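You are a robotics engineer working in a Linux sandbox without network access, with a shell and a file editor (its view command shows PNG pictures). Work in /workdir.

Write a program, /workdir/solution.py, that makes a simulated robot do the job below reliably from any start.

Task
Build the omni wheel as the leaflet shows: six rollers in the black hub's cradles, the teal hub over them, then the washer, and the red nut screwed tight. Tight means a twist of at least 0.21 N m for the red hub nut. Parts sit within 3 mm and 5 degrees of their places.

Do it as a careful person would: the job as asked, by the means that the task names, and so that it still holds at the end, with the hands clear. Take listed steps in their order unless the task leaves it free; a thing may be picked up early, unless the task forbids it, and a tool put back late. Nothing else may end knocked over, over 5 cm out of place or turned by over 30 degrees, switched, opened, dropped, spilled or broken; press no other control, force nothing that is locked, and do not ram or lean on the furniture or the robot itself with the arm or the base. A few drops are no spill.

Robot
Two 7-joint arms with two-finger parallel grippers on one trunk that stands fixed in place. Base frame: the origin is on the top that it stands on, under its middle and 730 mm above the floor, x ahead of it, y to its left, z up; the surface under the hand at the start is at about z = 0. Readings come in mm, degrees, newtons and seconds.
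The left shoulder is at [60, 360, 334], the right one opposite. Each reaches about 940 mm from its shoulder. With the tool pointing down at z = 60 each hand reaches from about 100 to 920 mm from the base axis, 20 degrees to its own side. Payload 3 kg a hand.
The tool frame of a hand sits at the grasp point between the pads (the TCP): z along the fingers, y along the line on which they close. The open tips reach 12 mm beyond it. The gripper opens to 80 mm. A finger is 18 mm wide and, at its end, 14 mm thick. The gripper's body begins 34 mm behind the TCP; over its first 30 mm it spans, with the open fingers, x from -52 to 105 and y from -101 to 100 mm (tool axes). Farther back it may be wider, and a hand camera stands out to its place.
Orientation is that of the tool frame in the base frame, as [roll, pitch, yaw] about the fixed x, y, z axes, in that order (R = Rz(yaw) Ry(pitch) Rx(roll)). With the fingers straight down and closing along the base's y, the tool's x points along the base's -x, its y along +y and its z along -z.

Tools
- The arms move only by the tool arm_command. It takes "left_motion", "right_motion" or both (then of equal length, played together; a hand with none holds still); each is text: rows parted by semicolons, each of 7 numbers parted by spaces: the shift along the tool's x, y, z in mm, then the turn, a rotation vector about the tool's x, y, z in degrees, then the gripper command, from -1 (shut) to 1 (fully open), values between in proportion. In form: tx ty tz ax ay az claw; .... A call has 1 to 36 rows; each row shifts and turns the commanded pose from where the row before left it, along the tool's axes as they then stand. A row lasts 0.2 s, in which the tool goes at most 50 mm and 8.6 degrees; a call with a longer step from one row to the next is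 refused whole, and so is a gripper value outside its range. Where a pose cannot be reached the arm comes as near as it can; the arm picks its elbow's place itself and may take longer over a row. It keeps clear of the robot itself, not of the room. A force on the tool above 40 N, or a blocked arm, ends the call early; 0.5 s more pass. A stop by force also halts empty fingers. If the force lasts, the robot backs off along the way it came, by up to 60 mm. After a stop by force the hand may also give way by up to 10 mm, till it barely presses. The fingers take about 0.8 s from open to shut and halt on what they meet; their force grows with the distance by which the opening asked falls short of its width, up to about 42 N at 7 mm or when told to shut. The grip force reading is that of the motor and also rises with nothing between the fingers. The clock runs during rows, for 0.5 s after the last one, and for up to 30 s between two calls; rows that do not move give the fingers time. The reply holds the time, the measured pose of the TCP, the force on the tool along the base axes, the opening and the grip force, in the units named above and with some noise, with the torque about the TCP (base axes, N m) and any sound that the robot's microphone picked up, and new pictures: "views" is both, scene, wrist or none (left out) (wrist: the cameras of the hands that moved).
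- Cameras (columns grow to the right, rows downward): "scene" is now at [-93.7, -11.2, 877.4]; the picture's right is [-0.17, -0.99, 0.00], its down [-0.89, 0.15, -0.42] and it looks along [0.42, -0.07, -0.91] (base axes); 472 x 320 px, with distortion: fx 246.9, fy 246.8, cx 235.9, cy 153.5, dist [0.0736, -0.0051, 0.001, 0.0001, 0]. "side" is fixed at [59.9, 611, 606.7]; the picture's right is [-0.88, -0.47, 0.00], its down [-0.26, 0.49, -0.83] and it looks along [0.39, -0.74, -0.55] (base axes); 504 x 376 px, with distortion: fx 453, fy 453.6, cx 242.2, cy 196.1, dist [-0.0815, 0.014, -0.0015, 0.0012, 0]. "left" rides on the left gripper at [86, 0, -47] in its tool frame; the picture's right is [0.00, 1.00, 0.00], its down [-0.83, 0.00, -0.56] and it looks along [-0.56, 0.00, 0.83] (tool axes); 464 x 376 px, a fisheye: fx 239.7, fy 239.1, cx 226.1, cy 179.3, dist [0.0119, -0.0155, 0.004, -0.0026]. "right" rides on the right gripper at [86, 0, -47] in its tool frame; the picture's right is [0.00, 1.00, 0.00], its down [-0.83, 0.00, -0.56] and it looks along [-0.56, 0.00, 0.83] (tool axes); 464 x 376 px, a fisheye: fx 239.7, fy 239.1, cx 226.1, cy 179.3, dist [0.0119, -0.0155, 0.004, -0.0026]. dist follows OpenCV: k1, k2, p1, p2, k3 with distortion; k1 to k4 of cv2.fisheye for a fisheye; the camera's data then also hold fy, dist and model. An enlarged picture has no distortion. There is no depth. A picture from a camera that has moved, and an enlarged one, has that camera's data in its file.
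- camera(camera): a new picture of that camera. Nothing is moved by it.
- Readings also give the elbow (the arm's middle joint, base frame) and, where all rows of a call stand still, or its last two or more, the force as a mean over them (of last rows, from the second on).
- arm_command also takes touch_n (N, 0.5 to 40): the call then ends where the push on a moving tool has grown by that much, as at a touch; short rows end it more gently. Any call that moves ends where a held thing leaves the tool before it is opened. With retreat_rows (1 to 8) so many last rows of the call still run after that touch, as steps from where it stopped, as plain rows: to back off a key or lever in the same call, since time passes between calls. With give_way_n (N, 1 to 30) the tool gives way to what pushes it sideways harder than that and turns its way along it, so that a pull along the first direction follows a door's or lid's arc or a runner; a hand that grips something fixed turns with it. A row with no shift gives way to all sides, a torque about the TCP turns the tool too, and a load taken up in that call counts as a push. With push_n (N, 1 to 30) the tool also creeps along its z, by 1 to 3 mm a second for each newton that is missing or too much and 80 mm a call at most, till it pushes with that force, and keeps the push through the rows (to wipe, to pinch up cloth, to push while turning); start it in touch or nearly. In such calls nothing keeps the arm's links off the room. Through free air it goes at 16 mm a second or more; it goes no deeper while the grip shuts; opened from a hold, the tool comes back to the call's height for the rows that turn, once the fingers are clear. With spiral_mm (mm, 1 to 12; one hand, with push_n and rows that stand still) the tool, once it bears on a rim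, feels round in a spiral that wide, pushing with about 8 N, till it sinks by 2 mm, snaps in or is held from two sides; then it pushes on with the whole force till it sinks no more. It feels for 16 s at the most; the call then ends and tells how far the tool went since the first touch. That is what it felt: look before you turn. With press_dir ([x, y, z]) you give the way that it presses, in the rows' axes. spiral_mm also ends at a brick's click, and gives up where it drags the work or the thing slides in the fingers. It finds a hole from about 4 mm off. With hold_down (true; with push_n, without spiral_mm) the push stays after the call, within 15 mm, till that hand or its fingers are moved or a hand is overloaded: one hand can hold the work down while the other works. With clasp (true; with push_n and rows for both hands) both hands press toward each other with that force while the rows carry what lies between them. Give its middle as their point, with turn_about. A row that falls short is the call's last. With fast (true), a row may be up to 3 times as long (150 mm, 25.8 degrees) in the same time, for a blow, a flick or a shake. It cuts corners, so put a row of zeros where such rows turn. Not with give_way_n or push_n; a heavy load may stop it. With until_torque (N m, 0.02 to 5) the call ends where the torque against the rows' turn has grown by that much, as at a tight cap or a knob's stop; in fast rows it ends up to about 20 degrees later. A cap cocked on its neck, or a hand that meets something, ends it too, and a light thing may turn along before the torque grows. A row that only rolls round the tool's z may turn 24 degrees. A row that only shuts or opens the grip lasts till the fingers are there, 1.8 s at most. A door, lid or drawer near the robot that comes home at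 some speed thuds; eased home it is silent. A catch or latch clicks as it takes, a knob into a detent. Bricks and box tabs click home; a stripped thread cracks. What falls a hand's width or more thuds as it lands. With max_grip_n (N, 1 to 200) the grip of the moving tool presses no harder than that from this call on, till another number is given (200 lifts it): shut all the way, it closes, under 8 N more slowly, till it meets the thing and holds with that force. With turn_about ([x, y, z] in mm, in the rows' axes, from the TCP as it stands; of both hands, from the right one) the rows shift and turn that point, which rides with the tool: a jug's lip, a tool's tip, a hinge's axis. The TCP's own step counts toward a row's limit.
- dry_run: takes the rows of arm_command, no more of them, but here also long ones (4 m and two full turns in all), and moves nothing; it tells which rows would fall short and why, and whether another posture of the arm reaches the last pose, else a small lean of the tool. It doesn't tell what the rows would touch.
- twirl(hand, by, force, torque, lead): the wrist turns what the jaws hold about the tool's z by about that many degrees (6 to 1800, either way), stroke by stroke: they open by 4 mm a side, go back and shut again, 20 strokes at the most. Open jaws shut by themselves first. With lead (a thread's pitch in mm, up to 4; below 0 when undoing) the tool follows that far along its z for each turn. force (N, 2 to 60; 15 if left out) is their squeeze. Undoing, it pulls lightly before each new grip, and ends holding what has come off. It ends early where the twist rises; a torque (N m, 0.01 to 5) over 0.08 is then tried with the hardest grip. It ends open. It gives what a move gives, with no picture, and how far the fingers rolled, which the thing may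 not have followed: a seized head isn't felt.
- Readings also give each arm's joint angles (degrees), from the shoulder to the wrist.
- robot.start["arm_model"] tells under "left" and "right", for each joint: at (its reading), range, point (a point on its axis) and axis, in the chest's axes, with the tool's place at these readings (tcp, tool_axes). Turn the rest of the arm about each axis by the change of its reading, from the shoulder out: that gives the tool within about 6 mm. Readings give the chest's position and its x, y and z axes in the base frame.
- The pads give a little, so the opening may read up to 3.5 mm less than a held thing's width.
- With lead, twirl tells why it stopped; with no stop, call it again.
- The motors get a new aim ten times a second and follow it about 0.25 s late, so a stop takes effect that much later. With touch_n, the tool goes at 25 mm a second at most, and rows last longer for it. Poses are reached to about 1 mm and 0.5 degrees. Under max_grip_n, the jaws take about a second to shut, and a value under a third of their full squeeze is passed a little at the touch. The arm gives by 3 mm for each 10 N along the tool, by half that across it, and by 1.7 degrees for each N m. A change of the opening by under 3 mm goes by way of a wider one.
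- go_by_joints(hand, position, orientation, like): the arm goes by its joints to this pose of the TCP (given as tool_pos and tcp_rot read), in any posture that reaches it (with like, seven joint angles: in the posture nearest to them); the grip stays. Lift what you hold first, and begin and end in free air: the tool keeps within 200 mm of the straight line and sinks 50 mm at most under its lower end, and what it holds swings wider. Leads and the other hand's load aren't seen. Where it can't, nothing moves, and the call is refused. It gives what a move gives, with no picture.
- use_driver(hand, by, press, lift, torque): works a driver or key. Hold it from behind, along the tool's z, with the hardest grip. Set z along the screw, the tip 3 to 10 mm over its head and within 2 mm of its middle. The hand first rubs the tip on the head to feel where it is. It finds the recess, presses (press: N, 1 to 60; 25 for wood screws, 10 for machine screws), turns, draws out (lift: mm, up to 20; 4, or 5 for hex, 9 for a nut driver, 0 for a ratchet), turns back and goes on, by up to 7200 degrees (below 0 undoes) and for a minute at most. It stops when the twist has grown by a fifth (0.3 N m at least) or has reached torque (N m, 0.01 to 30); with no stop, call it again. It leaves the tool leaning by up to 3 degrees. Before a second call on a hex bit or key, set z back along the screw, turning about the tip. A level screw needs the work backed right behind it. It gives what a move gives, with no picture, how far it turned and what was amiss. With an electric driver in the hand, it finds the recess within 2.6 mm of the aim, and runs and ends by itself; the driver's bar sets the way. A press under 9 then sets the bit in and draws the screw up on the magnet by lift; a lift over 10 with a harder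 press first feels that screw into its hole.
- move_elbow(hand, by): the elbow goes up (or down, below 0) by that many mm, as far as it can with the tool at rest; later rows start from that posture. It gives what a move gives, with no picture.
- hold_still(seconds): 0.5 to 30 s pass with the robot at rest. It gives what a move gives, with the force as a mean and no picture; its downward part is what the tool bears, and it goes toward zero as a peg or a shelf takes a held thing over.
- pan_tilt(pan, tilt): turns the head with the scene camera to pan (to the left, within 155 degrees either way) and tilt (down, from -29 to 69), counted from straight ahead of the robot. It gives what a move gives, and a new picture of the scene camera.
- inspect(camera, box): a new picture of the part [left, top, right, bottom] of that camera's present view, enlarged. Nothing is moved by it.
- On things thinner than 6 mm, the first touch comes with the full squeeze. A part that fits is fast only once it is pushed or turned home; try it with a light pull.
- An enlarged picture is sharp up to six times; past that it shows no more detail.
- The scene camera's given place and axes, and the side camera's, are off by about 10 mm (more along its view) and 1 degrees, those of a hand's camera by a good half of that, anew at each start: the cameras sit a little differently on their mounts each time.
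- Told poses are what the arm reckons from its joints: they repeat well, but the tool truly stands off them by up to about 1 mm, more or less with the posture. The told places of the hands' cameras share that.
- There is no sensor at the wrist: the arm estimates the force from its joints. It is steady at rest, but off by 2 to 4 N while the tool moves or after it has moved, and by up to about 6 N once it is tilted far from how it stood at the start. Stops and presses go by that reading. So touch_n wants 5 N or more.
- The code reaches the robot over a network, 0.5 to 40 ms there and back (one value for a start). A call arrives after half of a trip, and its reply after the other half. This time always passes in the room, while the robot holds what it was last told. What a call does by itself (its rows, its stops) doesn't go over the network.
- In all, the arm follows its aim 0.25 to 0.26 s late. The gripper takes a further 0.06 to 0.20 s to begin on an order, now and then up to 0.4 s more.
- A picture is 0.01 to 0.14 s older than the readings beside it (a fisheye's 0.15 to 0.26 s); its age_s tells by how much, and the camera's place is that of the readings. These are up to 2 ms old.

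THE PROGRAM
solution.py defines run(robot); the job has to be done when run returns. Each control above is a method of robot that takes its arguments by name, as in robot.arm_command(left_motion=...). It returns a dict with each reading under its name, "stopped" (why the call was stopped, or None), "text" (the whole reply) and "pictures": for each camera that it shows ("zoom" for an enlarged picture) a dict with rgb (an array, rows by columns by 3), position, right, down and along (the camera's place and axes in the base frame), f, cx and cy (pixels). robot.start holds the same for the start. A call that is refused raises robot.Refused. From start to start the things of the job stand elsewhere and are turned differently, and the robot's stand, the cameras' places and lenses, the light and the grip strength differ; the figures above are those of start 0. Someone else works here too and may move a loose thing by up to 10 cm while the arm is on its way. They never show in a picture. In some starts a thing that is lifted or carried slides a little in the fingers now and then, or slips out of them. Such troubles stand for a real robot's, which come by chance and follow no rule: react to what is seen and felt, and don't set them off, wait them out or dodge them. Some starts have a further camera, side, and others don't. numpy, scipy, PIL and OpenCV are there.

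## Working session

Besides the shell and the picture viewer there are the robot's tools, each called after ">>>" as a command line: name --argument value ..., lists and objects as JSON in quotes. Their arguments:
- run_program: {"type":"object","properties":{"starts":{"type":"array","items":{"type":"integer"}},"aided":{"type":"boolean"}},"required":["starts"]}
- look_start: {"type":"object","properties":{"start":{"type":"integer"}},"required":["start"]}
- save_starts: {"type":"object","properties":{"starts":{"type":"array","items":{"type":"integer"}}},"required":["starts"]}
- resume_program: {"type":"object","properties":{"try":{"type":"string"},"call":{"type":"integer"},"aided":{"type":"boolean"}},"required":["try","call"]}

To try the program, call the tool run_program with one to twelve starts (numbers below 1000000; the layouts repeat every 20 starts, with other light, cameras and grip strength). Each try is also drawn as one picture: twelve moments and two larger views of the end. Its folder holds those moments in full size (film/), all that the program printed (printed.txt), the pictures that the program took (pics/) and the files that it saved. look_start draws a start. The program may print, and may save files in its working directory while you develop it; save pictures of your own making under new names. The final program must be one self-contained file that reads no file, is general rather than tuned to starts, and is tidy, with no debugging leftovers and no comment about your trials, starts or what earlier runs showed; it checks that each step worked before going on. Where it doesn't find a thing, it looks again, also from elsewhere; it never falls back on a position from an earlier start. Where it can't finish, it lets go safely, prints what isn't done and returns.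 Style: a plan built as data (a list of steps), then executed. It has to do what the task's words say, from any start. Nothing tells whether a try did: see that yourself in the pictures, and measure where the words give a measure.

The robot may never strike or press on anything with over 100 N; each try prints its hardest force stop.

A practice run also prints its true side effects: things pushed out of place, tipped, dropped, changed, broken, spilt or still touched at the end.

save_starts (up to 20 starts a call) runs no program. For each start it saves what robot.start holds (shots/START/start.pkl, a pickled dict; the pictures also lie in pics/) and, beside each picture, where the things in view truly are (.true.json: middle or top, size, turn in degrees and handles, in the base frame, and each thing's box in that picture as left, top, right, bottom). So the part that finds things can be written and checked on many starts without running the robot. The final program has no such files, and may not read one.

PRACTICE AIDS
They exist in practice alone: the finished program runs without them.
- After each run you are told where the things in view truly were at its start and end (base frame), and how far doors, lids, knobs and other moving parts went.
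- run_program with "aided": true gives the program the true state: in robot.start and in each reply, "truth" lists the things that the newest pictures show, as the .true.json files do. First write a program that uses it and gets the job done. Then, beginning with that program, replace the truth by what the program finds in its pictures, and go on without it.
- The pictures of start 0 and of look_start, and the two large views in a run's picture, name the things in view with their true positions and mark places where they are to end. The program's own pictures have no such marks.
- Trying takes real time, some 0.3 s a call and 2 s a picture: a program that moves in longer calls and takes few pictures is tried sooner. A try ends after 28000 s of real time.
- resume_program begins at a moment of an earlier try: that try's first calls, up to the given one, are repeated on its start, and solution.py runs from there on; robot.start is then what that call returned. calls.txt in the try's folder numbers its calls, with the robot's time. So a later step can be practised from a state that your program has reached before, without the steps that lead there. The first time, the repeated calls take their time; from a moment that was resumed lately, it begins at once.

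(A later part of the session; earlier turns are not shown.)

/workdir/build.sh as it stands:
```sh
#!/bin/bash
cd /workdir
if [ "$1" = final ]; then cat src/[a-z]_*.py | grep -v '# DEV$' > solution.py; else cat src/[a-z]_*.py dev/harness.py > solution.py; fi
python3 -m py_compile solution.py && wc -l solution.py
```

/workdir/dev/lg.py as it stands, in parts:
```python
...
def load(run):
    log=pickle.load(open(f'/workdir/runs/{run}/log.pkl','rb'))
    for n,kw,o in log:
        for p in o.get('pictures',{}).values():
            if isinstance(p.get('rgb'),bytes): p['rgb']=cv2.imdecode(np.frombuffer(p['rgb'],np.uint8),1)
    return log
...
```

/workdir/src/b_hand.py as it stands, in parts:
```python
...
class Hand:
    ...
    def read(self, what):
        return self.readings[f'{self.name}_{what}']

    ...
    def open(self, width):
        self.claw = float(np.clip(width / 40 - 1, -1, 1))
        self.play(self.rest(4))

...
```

```bash
cd /workdir; for r in runs/037*; do echo $r; grep "lowered" $r/printed.txt | sed 's/\[[^]]*,[^]]*\]//; s/lowered//' | awk '{printf "%s |", $0} END {print ""}' | sed 's/  */ /g; s/feeler/f/g; s/lean //g' | python3 -c "
import sys,re
for seg in sys.stdin.read().split('|'):
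    n=re.findall(r'-?\d+\.?\d*',seg)
    if len(n)>=9: print('%s(%s,%s)'%(n[4],n[2],n[3]) if float(n[4])>1.4 else 'ok',end=' ')
print()"; grep -v "^ \|^\[\|^plan\|mount" $r/printed.txt | cut -d: -f2- | cut -c1-60 | sort | uniq -c; done; grep -h "hub \[" runs/037_start1002/printed.txt | head -12
```

```text
runs/037_start1002
ok 5.5(0.57,-0.23) ok ok ok ok ok ok 2.22(0.36,0.69) ok 
      1  nut screwed tight
      1  the nut has not come down to the washer
      3  the right hand did not arrive (out of reach)
      1  the roller is not where it was
runs/037_start1007
ok ok 5.59(-0.33,0.2) ok 4.6(0.56,-0.15) ok ok ok ok 3.35(0.15,0.74) ok 
      1  nut screwed tight
      1  the nut is not where it was
      2  the right arm did not arrive (stopped (right hand): the for
      2  the right hand did not arrive (out of reach)
runs/037_start1008
ok ok ok ok ok ok ok 3.02(0.21,-0.26) ok 
      1  nut screwed tight
      2  the right arm did not arrive (stopped (right hand): the for
      2  the right hand did not arrive (out of reach)
      6  the right hand has no clear way
runs/037_start1009
ok ok ok 5.04(0.53,0.23) 6.19(0.79,-0.19) ok ok ok ok ok ok 
      1  six rollers in the cradles; teal hub over the rollers; wash
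      8  the fingers met something on the way to the roller
     11  the right hand did not arrive (out of reach)
     17  the right hand has no clear way
runs/037_start1012
ok ok 5.1(0.72,0.37) ok ok ok 9.45(-0.73,-0.52) ok 4.27(0.28,-0.17) ok 2.5(0.16,0.17) ok 
      1  nut screwed tight
      2  the fingers met something on the way to the roller
      1  the right arm did not arrive (stopped (right hand): the for
      8  the right hand did not arrive (out of reach)
      4  the right hand has no clear way
runs/037_start1015
ok ok ok 5.54(0.68,0.16) 8.76(-0.34,-0.09) ok ok 
     37  neither hand can get at the roller
      1  six rollers in the cradles; teal hub over the rollers; wash
      1  the roller cannot be taken this way
      1  the roller is not seen well in the fingers
      1  the roller will not go into its place
runs/037_start1018
ok ok ok ok 6.27(-0.56,-0.59) ok 
     37  neither hand can get at the roller
      1  six rollers in the cradles; teal hub over the rollers; wash
      2  the roller is not where it was
runs/037_start1020
ok ok ok ok 7.36(0.18,-0.45) ok ok ok ok 2.77(-0.44,-0.59) 
      1 The wheel is built and its nut is tight.
left mount [ 0.36  2.78 10.34] [-0.17  0.35 -0.55] hub [327.07 129.79   8.  ] 0.85 yaw -0.09331375817330101
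   seen teal hub [189.9 115.5  15.1] yaw 36.5 tilt 6.4 | err [-1.1  0.5  2.1] true yaw 66.0 tilt 6 z [-2.0, 27.0]
   hub [327.27 129.96   8.15] play [0.12 0.12] 0.0 0.81
   seen teal hub [189.4 115.3  14.6] yaw 36.5 tilt 6.4 | err [-1.6  0.3  1.6] true yaw 66.0 tilt 6 z [-2.0, 27.0]
   hub [327.28 129.49   7.75] play [-0.16  0.28] -0.36 0.79
   hub [326.99 129.47   7.76] play [ 0.   -0.12] -0.12 0.81
   hub [327.24 129.93   7.96] play [ 0.4  -0.52] 0.12 0.85
   seen teal hub [190.  115.2  15.2] yaw 36.5 tilt 6.3 | err [-1.   0.2  2.2] true yaw 66.0 tilt 6 z [-2.0, 27.0]
   hub [327.28 130.07   8.24] play [-0.28  0.16] 0.28 0.79
right mount [-1.08  2.57 -3.63] [ 0.83 -0.16  0.35] hub [328.34 130.58   8.  ] 0.44 yaw -0.27595101407183503
   hub [328.55 130.49   8.25] play [0.28 0.4 ] 0.24 0.72
   seen teal hub [191.7 116.2  16.3] yaw 36.3 tilt 7.0 | err [0.7 1.2 3.3] true yaw 66.0 tilt 6 z [-2.0, 27.0]
```

```bash
cd /workdir; cat runs/037*/printed.txt | grep lowered | sed 's/\[[^]]*,[^]]*\]//' | python3 -c "
import sys,re,numpy as np
A=np.array([[float(v) for v in re.findall(r'-?\d+\.?\d*',l)[:5]] for l in sys.stdin])
b=A[:,:2].ravel(); a=A[:,2:4].ravel()
print(len(A),'std before',b.std(),'after',a.std(),'slope',np.polyfit(b,a,1), 'resid',(a-np.polyval(np.polyfit(b,a,1),b)).std())
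"; python3 - <<'E'
import pickle,numpy as np
log=pickle.load(open('/workdir/runs/037_start1012/log.pkl','rb'))
k=0
for i,(n,kw,o) in enumerate(log):
    if kw.get('touch_n')==7:
        k+=1
        if k in (3,4,7):
            h='left' if 'left_motion' in kw else 'right'
            for j in (i-1,i): print(j,log[j][1][h+'_motion'][:150],'...',log[j][2][h+'_tool_pos'],log[j][2][h+'_joint angles'],log[j][2][h+'_ft_force'])
E
```

```text
76 std before 0.3422614458769714 after 0.39276925742420615 slope [-0.28705348  0.03759201] resid 0.3802829862741185
100 0.307 1.291 1.913 1.115 1.012 -0.921 -1.000; -0.054 -0.528 3.965 0.000 0.000 0.000 -1.000; -0.054 -0.528 3.965 0.000 0.000 0.000 -1.000; 0.000 0.000 0 ... [240.2, 58.0, 42.9] [90.5, 13.9, -28.1, 162.1, -8.1, 6.7, 11.9] [1.4, 2.1, 1.8]
101 0.194 0.117 0.115 -0.094 0.137 0.265 -1.000; -0.024 -0.238 1.784 -0.000 0.000 -0.000 -1.000; -0.024 -0.238 1.784 -0.000 -0.000 -0.000 -1.000; -0.024 - ... [240.9, 57.8, 32.9] [88.3, 16.4, -25.4, 161.2, -7.0, 5.5, 11.3] [0.5, -0.8, 3.2]
105 0.186 0.035 0.574 -0.019 -5.342 -0.642 -1.000; 0.239 0.037 0.555 -0.019 -5.342 -0.642 -1.000; 0.289 0.040 0.530 -0.019 -5.342 -0.642 -1.000; 1.051 -0. ... [239.5, 60.1, 43.8] [102.9, 22.2, -40.0, 169.0, -12.9, -21.5, 20.8] [1.4, 1.3, 1.7]
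106 -0.015 -0.542 1.382 -0.222 0.226 0.277 -1.000; 0.526 -0.262 1.912 -0.000 0.000 0.000 -1.000; 0.526 -0.262 1.912 -0.000 0.000 0.000 -1.000; 0.526 -0.26 ... [239.0, 59.5, 27.2] [99.7, 26.7, -36.3, 167.3, -13.9, -24.0, 22.5] [0.8, 2.9, 3.3]
392 0.011 -0.770 1.263 0.292 0.016 -0.219 -1.000; 0.001 -0.488 3.970 0.000 0.000 -0.000 -1.000; 0.001 -0.488 3.970 0.000 0.000 0.000 -1.000; 0.000 0.000 0 ... [240.6, 101.5, 44.5] [36.4, 29.0, 29.3, 133.0, -45.5, 29.3, -136.0] [0.2, -0.7, 1.2]
393 0.433 -0.459 1.609 -0.308 -0.120 0.067 -1.000; 0.000 -0.244 1.985 -0.000 -0.000 0.000 -1.000; 0.000 -0.244 1.985 -0.000 -0.000 0.000 -1.000; 0.000 -0. ... [240.5, 102.9, 37.3] [37.6, 30.2, 28.3, 132.1, -46.9, 29.6, -134.7] [0.1, -1.7, 3.4]
```

```bash
cd /workdir && ./build.sh && wc -l solution.py src/*.py && cat src/a_geom.py src/b_arm.py src/b_hand.py
```

```text
1990 solution.py
  1990 solution.py
   247 src/a_geom.py
    89 src/b_arm.py
   154 src/b_hand.py
   241 src/c_fit.py
   200 src/d_world.py
   272 src/e_see.py
   175 src/f_plan.py
   510 src/g_job.py
  3878 total
import contextlib
import functools
import itertools
import math
from collections import Counter, namedtuple

import cv2
import numpy as np
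from scipy.ndimage import map_coordinates
from scipy.optimize import least_squares, minimize
from scipy.spatial.transform import Rotation

UP = np.array([0.0, 0.0, 1.0])
BOARD_TOP = 8.0
RING_RADIUS = 60.0


# ---------------------------------------------------------------- poses

def pose(place=(0, 0, 0), axes=None):
    T = np.eye(4)
    T[:3, 3] = place
    if axes is not None:
        T[:3, :3] = axes
    return T


def turn(axis, degrees):
    return pose(axes=Rotation.from_euler(axis, degrees, degrees=True).as_matrix())


def nudge(v):
    """The pose made of a shift (mm) and a rotation vector (degrees)."""
    return pose(v[:3], Rotation.from_rotvec(np.radians(v[3:6])).as_matrix())


def rotvec(T):
    return np.degrees(Rotation.from_matrix(T[:3, :3]).as_rotvec())


def inv(T):
    return pose(-T[:3, :3].T @ T[:3, 3], T[:3, :3].T)


def apply(T, points):
    return np.asarray(points, float) @ T[:3, :3].T + T[:3, 3]


def norm(v):
    return np.linalg.norm(v, axis=-1)


def unit(v):
    return v / (norm(v)[..., None] + 1e-12)


def wrap(degrees, period=360.0):
    return (degrees + period / 2) % period - period / 2


def angle(u, v):
    return math.degrees(math.acos(np.clip(unit(u) @ unit(v), -1, 1)))


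def bearing(v):
    return math.degrees(math.atan2(v[1], v[0]))


def downward(place, yaw):
    """The tool pointing straight down, its camera looking along the bearing yaw."""
    return pose(place) @ turn('z', yaw) @ turn('y', 180)


def raised(T, by):
    return pose(UP * by) @ T


def swung(T, degrees):
    """The pose turned on the spot about the upright."""
    return pose(T[:3, 3], (turn('z', degrees) @ T)[:3, :3])


def circle(radius, z=0.0, count=36):
    a = np.arange(count) * 2 * np.pi / count
    return np.c_[radius * np.cos(a), radius * np.sin(a), np.full(count, z)]


class Setback(Exception):
    """A step did not work; looking again and retrying may cure it."""


# ---------------------------------------------------------------- pictures

class View:
    """A picture with its camera. mount corrects the camera's told pose."""

    def __init__(self, picture, mount=np.eye(4)):
        self.rgb = picture['rgb']
        axes = np.column_stack([picture[k] for k in ('right', 'down', 'along')])
        self.told = pose(picture['position'], Rotation.from_matrix(axes).as_matrix())
        self.pose = self.told @ mount
        self.focal = np.array([picture['f'], picture.get('fy', picture['f'])])
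        self.middle = np.array([picture['cx'], picture['cy']])
        self.fisheye = picture.get('model') == 'fisheye'
        self.dist = np.array(picture.get('dist', np.zeros(5)), float)

    @property
    def eye(self):
        return self.pose[:3, 3]

    def _bend(self, t):
        terms = self.dist[:4] if self.fisheye else self.dist[:2]
        return 1 + sum(k * t ** (2 * i + 2) for i, k in enumerate(terms))

    def project(self, points):
        q = apply(inv(self.pose), points)
        side = np.hypot(q[..., 0], q[..., 1]) + 1e-9
        off = np.minimum(np.arctan2(side, q[..., 2]), 1.3)
        t = off if self.fisheye else np.tan(off)
        return q[..., :2] * (t * self._bend(t) / side)[..., None] * self.focal + self.middle

    def rays(self, pixels):
        a = (np.asarray(pixels, float) - self.middle) / self.focal
        r = norm(a) + 1e-9
        t = r
        for _ in range(6):
            t = r / self._bend(t)
        off = t if self.fisheye else np.arctan(t)
        local = np.concatenate([a * (np.sin(off) / r)[..., None], np.cos(off)[..., None]], -1)
        return local @ self.pose[:3, :3].T

    def at_height(self, pixels, z):
        d = self.rays(pixels)
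        return self.eye + d * ((z - self.eye[2]) / np.minimum(d[..., 2:], -0.05))

    def shows(self, pixels, border=2):
        h, w = self.rgb.shape[:2]
        return np.all((pixels >= border) & (pixels <= np.array([w, h]) - 1 - border), axis=-1)

    def sample(self, image, pixels):
        """Values of an image of this view at fractional pixels; 0 outside it."""
        if image.ndim == 3:
            return np.stack([self.sample(image[..., c], pixels) for c in range(image.shape[2])], -1)
        return map_coordinates(image.astype(np.float32), [pixels[..., 1], pixels[..., 0]], order=1)

    def from_above(self, image, middle, half, cell):
        """The image laid on the level plane through middle, and each cell's place."""
        steps = np.arange(-half, half + cell / 2, cell)
        y, x = np.meshgrid(steps, steps)
        places = np.stack([x, y, 0 * x], -1) + middle
        return self.sample(image, self.project(places)), places


def blueness(rgb):
    c = cv2.GaussianBlur(rgb.astype(np.float32), (0, 0), 1.0) + 4
    return np.log(c[..., 2] / c[..., 0])


def find_board(view):
    """Rough middle and yaw of the blue kit board, or None."""
    blue, places = view.from_above(blueness(view.rgb) + 10, np.array([350, 0, BOARD_TOP]), 650, 4.0)
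    seen = blue > 5
    if not seen.any():
        return None
    mask = (blue > np.median(blue[seen]) + 0.33).astype(np.uint8)
    mask = cv2.morphologyEx(mask, cv2.MORPH_OPEN, np.ones((5, 5), np.uint8))
    count, labels, stats, _ = cv2.connectedComponentsWithStats(mask)
    if count < 2 or stats[1:, 4].max() * 16 < 50000:
        return None
    points = places[labels == 1 + stats[1:, 4].argmax()][:, :2]
    middle, size, yaw = cv2.minAreaRect(points.astype(np.float32))
    yaw = wrap(yaw + (90 if size[0] > size[1] else 0), 180)
    return pose([*middle, 0]) @ turn('z', yaw)


def thin_lines(view, width):
    """How much brighter each pixel is than its surround, for lines under width pixels."""
    red = cv2.GaussianBlur(view.rgb[..., 0].astype(np.float32), (0, 0), 0.6)
    size = 2 * int(width) + 3
    floor = cv2.morphologyEx(red, cv2.MORPH_OPEN, np.ones((size, size), np.uint8))
    return (red - floor) / (floor + 20)


def search_ring(view, guess, reach):
    """Rough middle of the white ring within reach of guess."""
    scale = view.focal[0] / norm(guess - view.eye)
    lines = np.clip(thin_lines(view, 1.5 * scale), 0, 0.3)
    flat, places = view.from_above(lines, guess, reach + 70, 1.0)
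    steps = np.arange(-70, 71.0)
    distance = np.hypot(*np.meshgrid(steps, steps))
    best = (-1.0, guess)
    for radius in RING_RADIUS * np.arange(0.9, 1.11, 0.02):
        off = distance - radius
        stencil = np.exp(-off ** 2 / 3) - 0.5 * np.exp(-off ** 2 / 12)
        score = cv2.matchTemplate(flat, stencil.astype(np.float32), cv2.TM_CCORR)
        i, j = np.unravel_index(score.argmax(), score.shape)
        if score[i, j] > best[0]:
            ahead = places[i + 70, j + 70] - view.eye
            best = (score[i, j], view.eye + ahead * RING_RADIUS / radius)
    return best[1]


def ring_pixels(view, middle, width):
    """Pixels on the white line that runs within width mm of a ring about middle."""
    lines = thin_lines(view, 1.5 * view.focal[0] / norm(middle - view.eye))
    radii = RING_RADIUS + np.arange(-width, width + 0.01, 0.1)
    pixels = view.project(middle + circle(1, count=180)[:, None] * radii[:, None])
    profile = view.sample(lines, pixels)
    peak, where = profile.max(1), profile.argmax(1)
    weight = np.clip(profile - peak[:, None] / 2, 0, None)
    weight *= np.abs(np.arange(len(radii)) - where[:, None]) < 12
    good = (peak > 0.12) & view.shows(pixels).all(1) & (weight[:, 0] == 0) & (weight[:, -1] == 0)
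    return (pixels[good] * weight[good, :, None]).sum(1) / weight[good].sum(1)[:, None]


def ring_misses(view, pixels, middle):
    return norm(view.at_height(pixels, middle[2]) - middle) - RING_RADIUS


def fit_ring(view, guess, widths=(4.0, 2.0), doubt=10.0):
    """Middle of the white ring near guess, or None. doubt: how far its height may be off."""
    middle = guess
    for width in widths:
        pixels = ring_pixels(view, middle, width)
        if len(pixels) < 40:
            return None
        middle = least_squares(lambda m: np.r_[ring_misses(view, pixels, m) / 0.2, (m[2] - guess[2]) / doubt],
                               middle, loss='soft_l1').x
    return middle if (np.abs(ring_misses(view, pixels, middle)) < 0.7).sum() >= 40 else None


def fit_mount(views, middles):
    """How a hand camera truly sits, and the ring's middle, from its views of the ring."""
    sightings = [ring_pixels(view, middle, 2.5) for view, middle in zip(views, middles)]
    sway = np.array([[view.eye[2] / 1500] for view in views])

    def misses(x):
        slack = x[8:].reshape(-1, 3)
        parts = [x[:3] / 10, x[3:6] / 2, (slack / sway).ravel()]
        for view, pixels, off in zip(views, sightings, slack):
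            view.pose = view.told @ nudge(x[:6])
            parts.append(ring_misses(view, pixels, np.r_[x[6:8], BOARD_TOP] + off) / 0.3)
        return np.concatenate(parts)

    x = np.r_[np.zeros(6), np.mean(middles, 0)[:2], np.zeros(3 * len(views))]
    x = least_squares(misses, least_squares(misses, x).x, loss='soft_l1').x
    return nudge(x[:6]), np.r_[x[6:8], BOARD_TOP], np.abs(x[8:]).max()


# ---------------------------------------------------------------- arm kinematics

JOINT_MARGIN = 7.0


class Kinematics:
    """Forward and inverse kinematics of one arm, for many postures at once (degrees, mm)."""

    def __init__(self, start, name):
        model = start['arm_model'][name]
        chest = pose(start['chest position'], np.transpose(start['chest axes']))
        self.at = np.array(model['at'])
        self.low, self.high = np.transpose(model['range'])
        self.points = apply(chest, model['point'])
        self.axes = unit(np.array(model['axis']) @ chest[:3, :3].T)
        self.tool = chest @ pose(model['tcp'], Rotation.from_matrix(np.transpose(model['tool_axes'])).as_matrix())
        self.middle, self.sense = (self.low[6] + self.high[6]) / 2, np.sign(self.axes[6] @ self.tool[:3, 2])
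        bent = [self.bones(np.r_[0, 0, 0, elbow, 0, 0, 0]) for elbow in (self.high[3] - JOINT_MARGIN, 30)]
        self.spans = [norm(bones[2] - bones[0]) for bones in bent]

    def links(self, q):
        """For each posture, how each of the seven links has moved from its place at the start."""
        spins = np.radians(q - self.at)[..., None] * self.axes
        R = Rotation.from_rotvec(spins.reshape(-1, 3)).as_matrix().reshape(-1, 7, 3, 3)
        T = np.tile(np.eye(4), (len(R), 7, 1, 1))
        T[..., :3, :3] = R
        T[..., :3, 3] = self.points - np.einsum('njab,jb->nja', R, self.points)
        for j in range(1, 7):
            T[:, j] = T[:, j - 1] @ T[:, j]
        return T

    def forward(self, q):
        return self.links(q)[:, 6] @ self.tool

    def bones(self, q):
        """Shoulder, elbow, wrist and flange of one posture."""
        T = self.links(q)[0]
        return np.array([apply(T[j], self.points[j]) for j in (1, 3, 5, 6)])

    def inverse(self, goals, seeds):
        """Postures near the seeds that reach the goals, and which of them do."""
        q, goals = np.array(seeds, float), np.array(goals)
        for _ in range(30):
            T = self.links(q)
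            tool = T[:, 6] @ self.tool
            axes = np.einsum('njab,jb->nja', T[..., :3, :3], self.axes)
            points = np.einsum('njab,jb->nja', T[..., :3, :3], self.points) + T[..., :3, 3]
            spin = Rotation.from_matrix(goals[:, :3, :3] @ tool[:, :3, :3].transpose(0, 2, 1)).as_rotvec()
            miss = np.c_[(goals[:, :3, 3] - tool[:, :3, 3]) / 300, spin]
            if norm(miss).max() < 5e-4:
                break
            J = np.concatenate([np.cross(axes, tool[:, None, :3, 3] - points) / 300, axes], -1)
            step = np.einsum('nja,na->nj', J, np.linalg.solve(
                J.transpose(0, 2, 1) @ J + 1e-4 * np.eye(6), miss[..., None])[..., 0])
            step *= np.minimum(1, 0.4 / (np.abs(step).max(1, keepdims=True) + 1e-9))
            q = np.clip(q + np.degrees(step), self.low + JOINT_MARGIN, self.high - JOINT_MARGIN)
        return q, norm(miss) < 3e-3

    def may_reach(self, goals):
        """A quick test that rules out the goals whose wrist would be too near to the shoulder or too far."""
        along = goals[:, :3, 2]
        inward = self.points[1] - goals[:, :3, 3] + 207 * along
        span = norm(inward - 88 * unit(inward - along * (inward * along).sum(1, keepdims=True)))
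        return (span > self.spans[0] - 5) & (span < self.spans[1] + 15)

    def solve(self, goals):
        """Elbow-up postures for the goals, and a cost for each: infinite where there is none."""
        goals = np.array(goals)
        seeds = np.tile([0.0, 20, 0, 125, 0, 35, 0], (len(goals), 1))
        out = goals[:, :3, 3] - 200 * goals[:, :3, 2] - self.points[1]
        seeds[:, 0] = np.degrees(np.arctan2(out[:, 1], out[:, 0])) * self.axes[0, 2]
        left = self.forward(seeds)[:, :3, :3].transpose(0, 2, 1) @ goals[:, :3, :3]
        roll = np.degrees(np.arctan2(left[:, 1, 0] - left[:, 0, 1], left[:, 0, 0] + left[:, 1, 1]))
        seeds[:, 6] = self.middle + wrap(roll * self.sense - self.middle)
        q, reached = self.inverse(goals, seeds)
        cramp = np.clip(1 - np.minimum(q - self.low, self.high - q) / 30, 0, None).sum(1)
        return q, np.where(reached, 2 * cramp + np.abs(q[:, [2, 4]]).sum(1) / 60, np.inf)

    def track(self, q, path):
        """The postures along a path from the posture q, or None if it leaves the arm's reach."""
        postures = []
        for T in path:
            (q,), (reached,) = self.inverse([T], [q])
            if not reached:
                return None
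            postures.append(q)
        return postures


# ---------------------------------------------------------------- the hands

SIDES = {'left': 1, 'right': -1}
TIP = 12.0


def backed(T, by):
    return T @ pose([0, 0, -by])


def steps_between(A, B, shift, swing):
    """Evenly spaced poses after A up to B, at most shift mm and swing degrees apart."""
    way, spin = B[:3, 3] - A[:3, 3], rotvec(inv(A) @ B)
    count = max(1, math.ceil(max(norm(way) / shift, norm(spin) / swing)))
    return [pose(way * s) @ A @ nudge([0, 0, 0, *(spin * s)]) for s in np.arange(1, count + 1) / count]


def apart(A, B):
    """Distance and angle between two poses."""
    return norm(A[:3, 3] - B[:3, 3]), norm(rotvec(inv(A) @ B))


class Hand:
    """One arm with its gripper and its camera."""

    def __init__(self, robot, name, readings):
        self.robot, self.name, self.readings = robot, name, readings
        self.side = SIDES[name]
        self.arm = Kinematics(robot.start, name)
        self.claw = min(self.opening / 40 - 1, 1)
        self.lens = robot.start['pictures'][name]
        self.camera_on_tool = inv(self.tool) @ View(self.lens).told
        self.mount = np.eye(4)
        self.calibrated = False
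        self.failed_grasps = []

    def read(self, what):
        return self.readings[f'{self.name}_{what}']

    @property
    def tool(self):
        return pose(self.read('tool_pos'), Rotation.from_euler('xyz', self.read('tcp_rot'), degrees=True).as_matrix())

    @property
    def opening(self):
        return self.read('opening')

    @property
    def posture(self):
        return np.array(self.read('joint angles'))

    @property
    def wrist(self):
        """How far the wrist has rolled about the tool's z from the middle of its range."""
        return self.arm.sense * (self.posture[6] - self.arm.middle)

    def order(self, control, **arguments):
        reply = getattr(self.robot, control)(**arguments)
        self.readings.update(reply)
        return reply

    def rows(self, poses):
        steps = [inv(A) @ B for A, B in zip([self.tool] + poses, poses)]
        return [[*S[:3, 3], *rotvec(S), self.claw] for S in steps]

    def rest(self, count=2):
        return [[0] * 6 + [self.claw]] * count

    def motion(self, rows):
        return {f'{self.name}_motion': '; '.join(' '.join(f'{v:.3f}' for v in row) for row in rows)}

    def play(self, rows, **options):
        """Runs the rows; tells why they were stopped, or None."""
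        for i in range(0, len(rows), 36):
            stopped = self.order('arm_command', **self.motion(rows[i:i + 36]), **options)['stopped']
            if stopped:
                return stopped
        return None

    def follow(self, path, pace=25.0, **options):
        """Moves through the poses of path; tells why it was stopped, or None."""
        poses = [self.tool]
        for T in path:
            poses += steps_between(poses[-1], T, pace, 8.0)
        return self.play(self.rows(poses[1:]) + self.rest(), **options)

    def move(self, path, pace=25.0):
        """Moves through free air and checks that it arrives."""
        stopped = self.follow(path, pace)
        off, askew = apart(self.tool, path[-1])
        if stopped or off > 4 or askew > 3:
            raise Setback(f'the {self.name} hand did not arrive ({stopped or "out of reach"})')

    def settle(self, T):
        """Takes out the last fraction of a millimetre."""
        for _ in range(2):
            off, askew = apart(self.tool, T)
            if off < 0.4 and askew < 0.5:
                break
            self.move([T], 10)

    def roll(self, by, rate=24.0, sink=0.0, **options):
        """Rolls about the tool's z while going sink mm along it; tells whether a rising twist stopped it."""
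        count = max(1, math.ceil(abs(by) / rate))
        stopped = self.play([[0, 0, sink / count, 0, 0, by / count, self.claw]] * count + self.rest(), **options)
        if stopped and 'torque grew' not in stopped:
            raise Setback(f'the {self.name} hand was stopped ({stopped})')
        return bool(stopped)

    def dry_run(self, path, beyond):
        """What the robot itself says about following the path and going on beyond it."""
        corners = [path[i] for i in np.unique(np.linspace(0, len(path) - 1, 30).round().astype(int))]
        return self.robot.dry_run(**self.motion(self.rows([*corners, *beyond])))['text']

    def jump(self, T):
        """Goes by joints to a pose high in free air, taking up the elbow-up posture."""
        angles = Rotation.from_matrix(T[:3, :3]).as_euler('xyz', degrees=True)
        reply = self.order('go_by_joints', hand=self.name, position=T[:3, 3].tolist(),
                           orientation=angles.tolist(), like=self.arm.solve([T])[0][0].tolist())
        self.play(self.rest())
        if reply['stopped'] or apart(self.tool, T)[0] > 10:
            raise Setback(f'the {self.name} arm did not arrive ({reply["stopped"]})')

    def open(self, width):
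        self.claw = float(np.clip(width / 40 - 1, -1, 1))
        self.play(self.rest(4))

    def shut(self, force):
        self.claw = -1.0
        self.play(self.rest(5), max_grip_n=force)

    def holds(self, width):
        return self.claw == -1 and width - 6 < self.opening < width + 4

    def fingers(self):
        """The two fingers as convex bodies, where they are now."""
        return [apply(self.tool, np.vstack([block((-9, 9), (0, 14.5), (TIP, -6)), block((-10, 10), (0, 26), (-22, -34))])
                      * [1, side, 1] + [0, side * self.opening / 2, 0]) for side in (1, -1)]

    def view(self):
        return View(self.robot.camera(camera=self.name)['pictures'][self.name], self.mount)

    def zoom(self, points):
        """An enlarged picture that takes in the given points."""
        camera = View(self.lens)
        camera.pose = self.tool @ self.camera_on_tool @ self.mount
        pixels = camera.project(points)
        size = np.array(camera.rgb.shape[1::-1])
        middle, half = (pixels.max(0) + pixels.min(0)) / 2, max(np.ptp(pixels, axis=0).max() / 2, 38)
        low, high = np.clip(middle - half, 0, size - 40), np.clip(middle + half, 40, size)
        reply = self.robot.inspect(camera=self.name, box=[int(v) for v in (*low, *high)])
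        return View(reply['pictures']['zoom'], self.mount)
```

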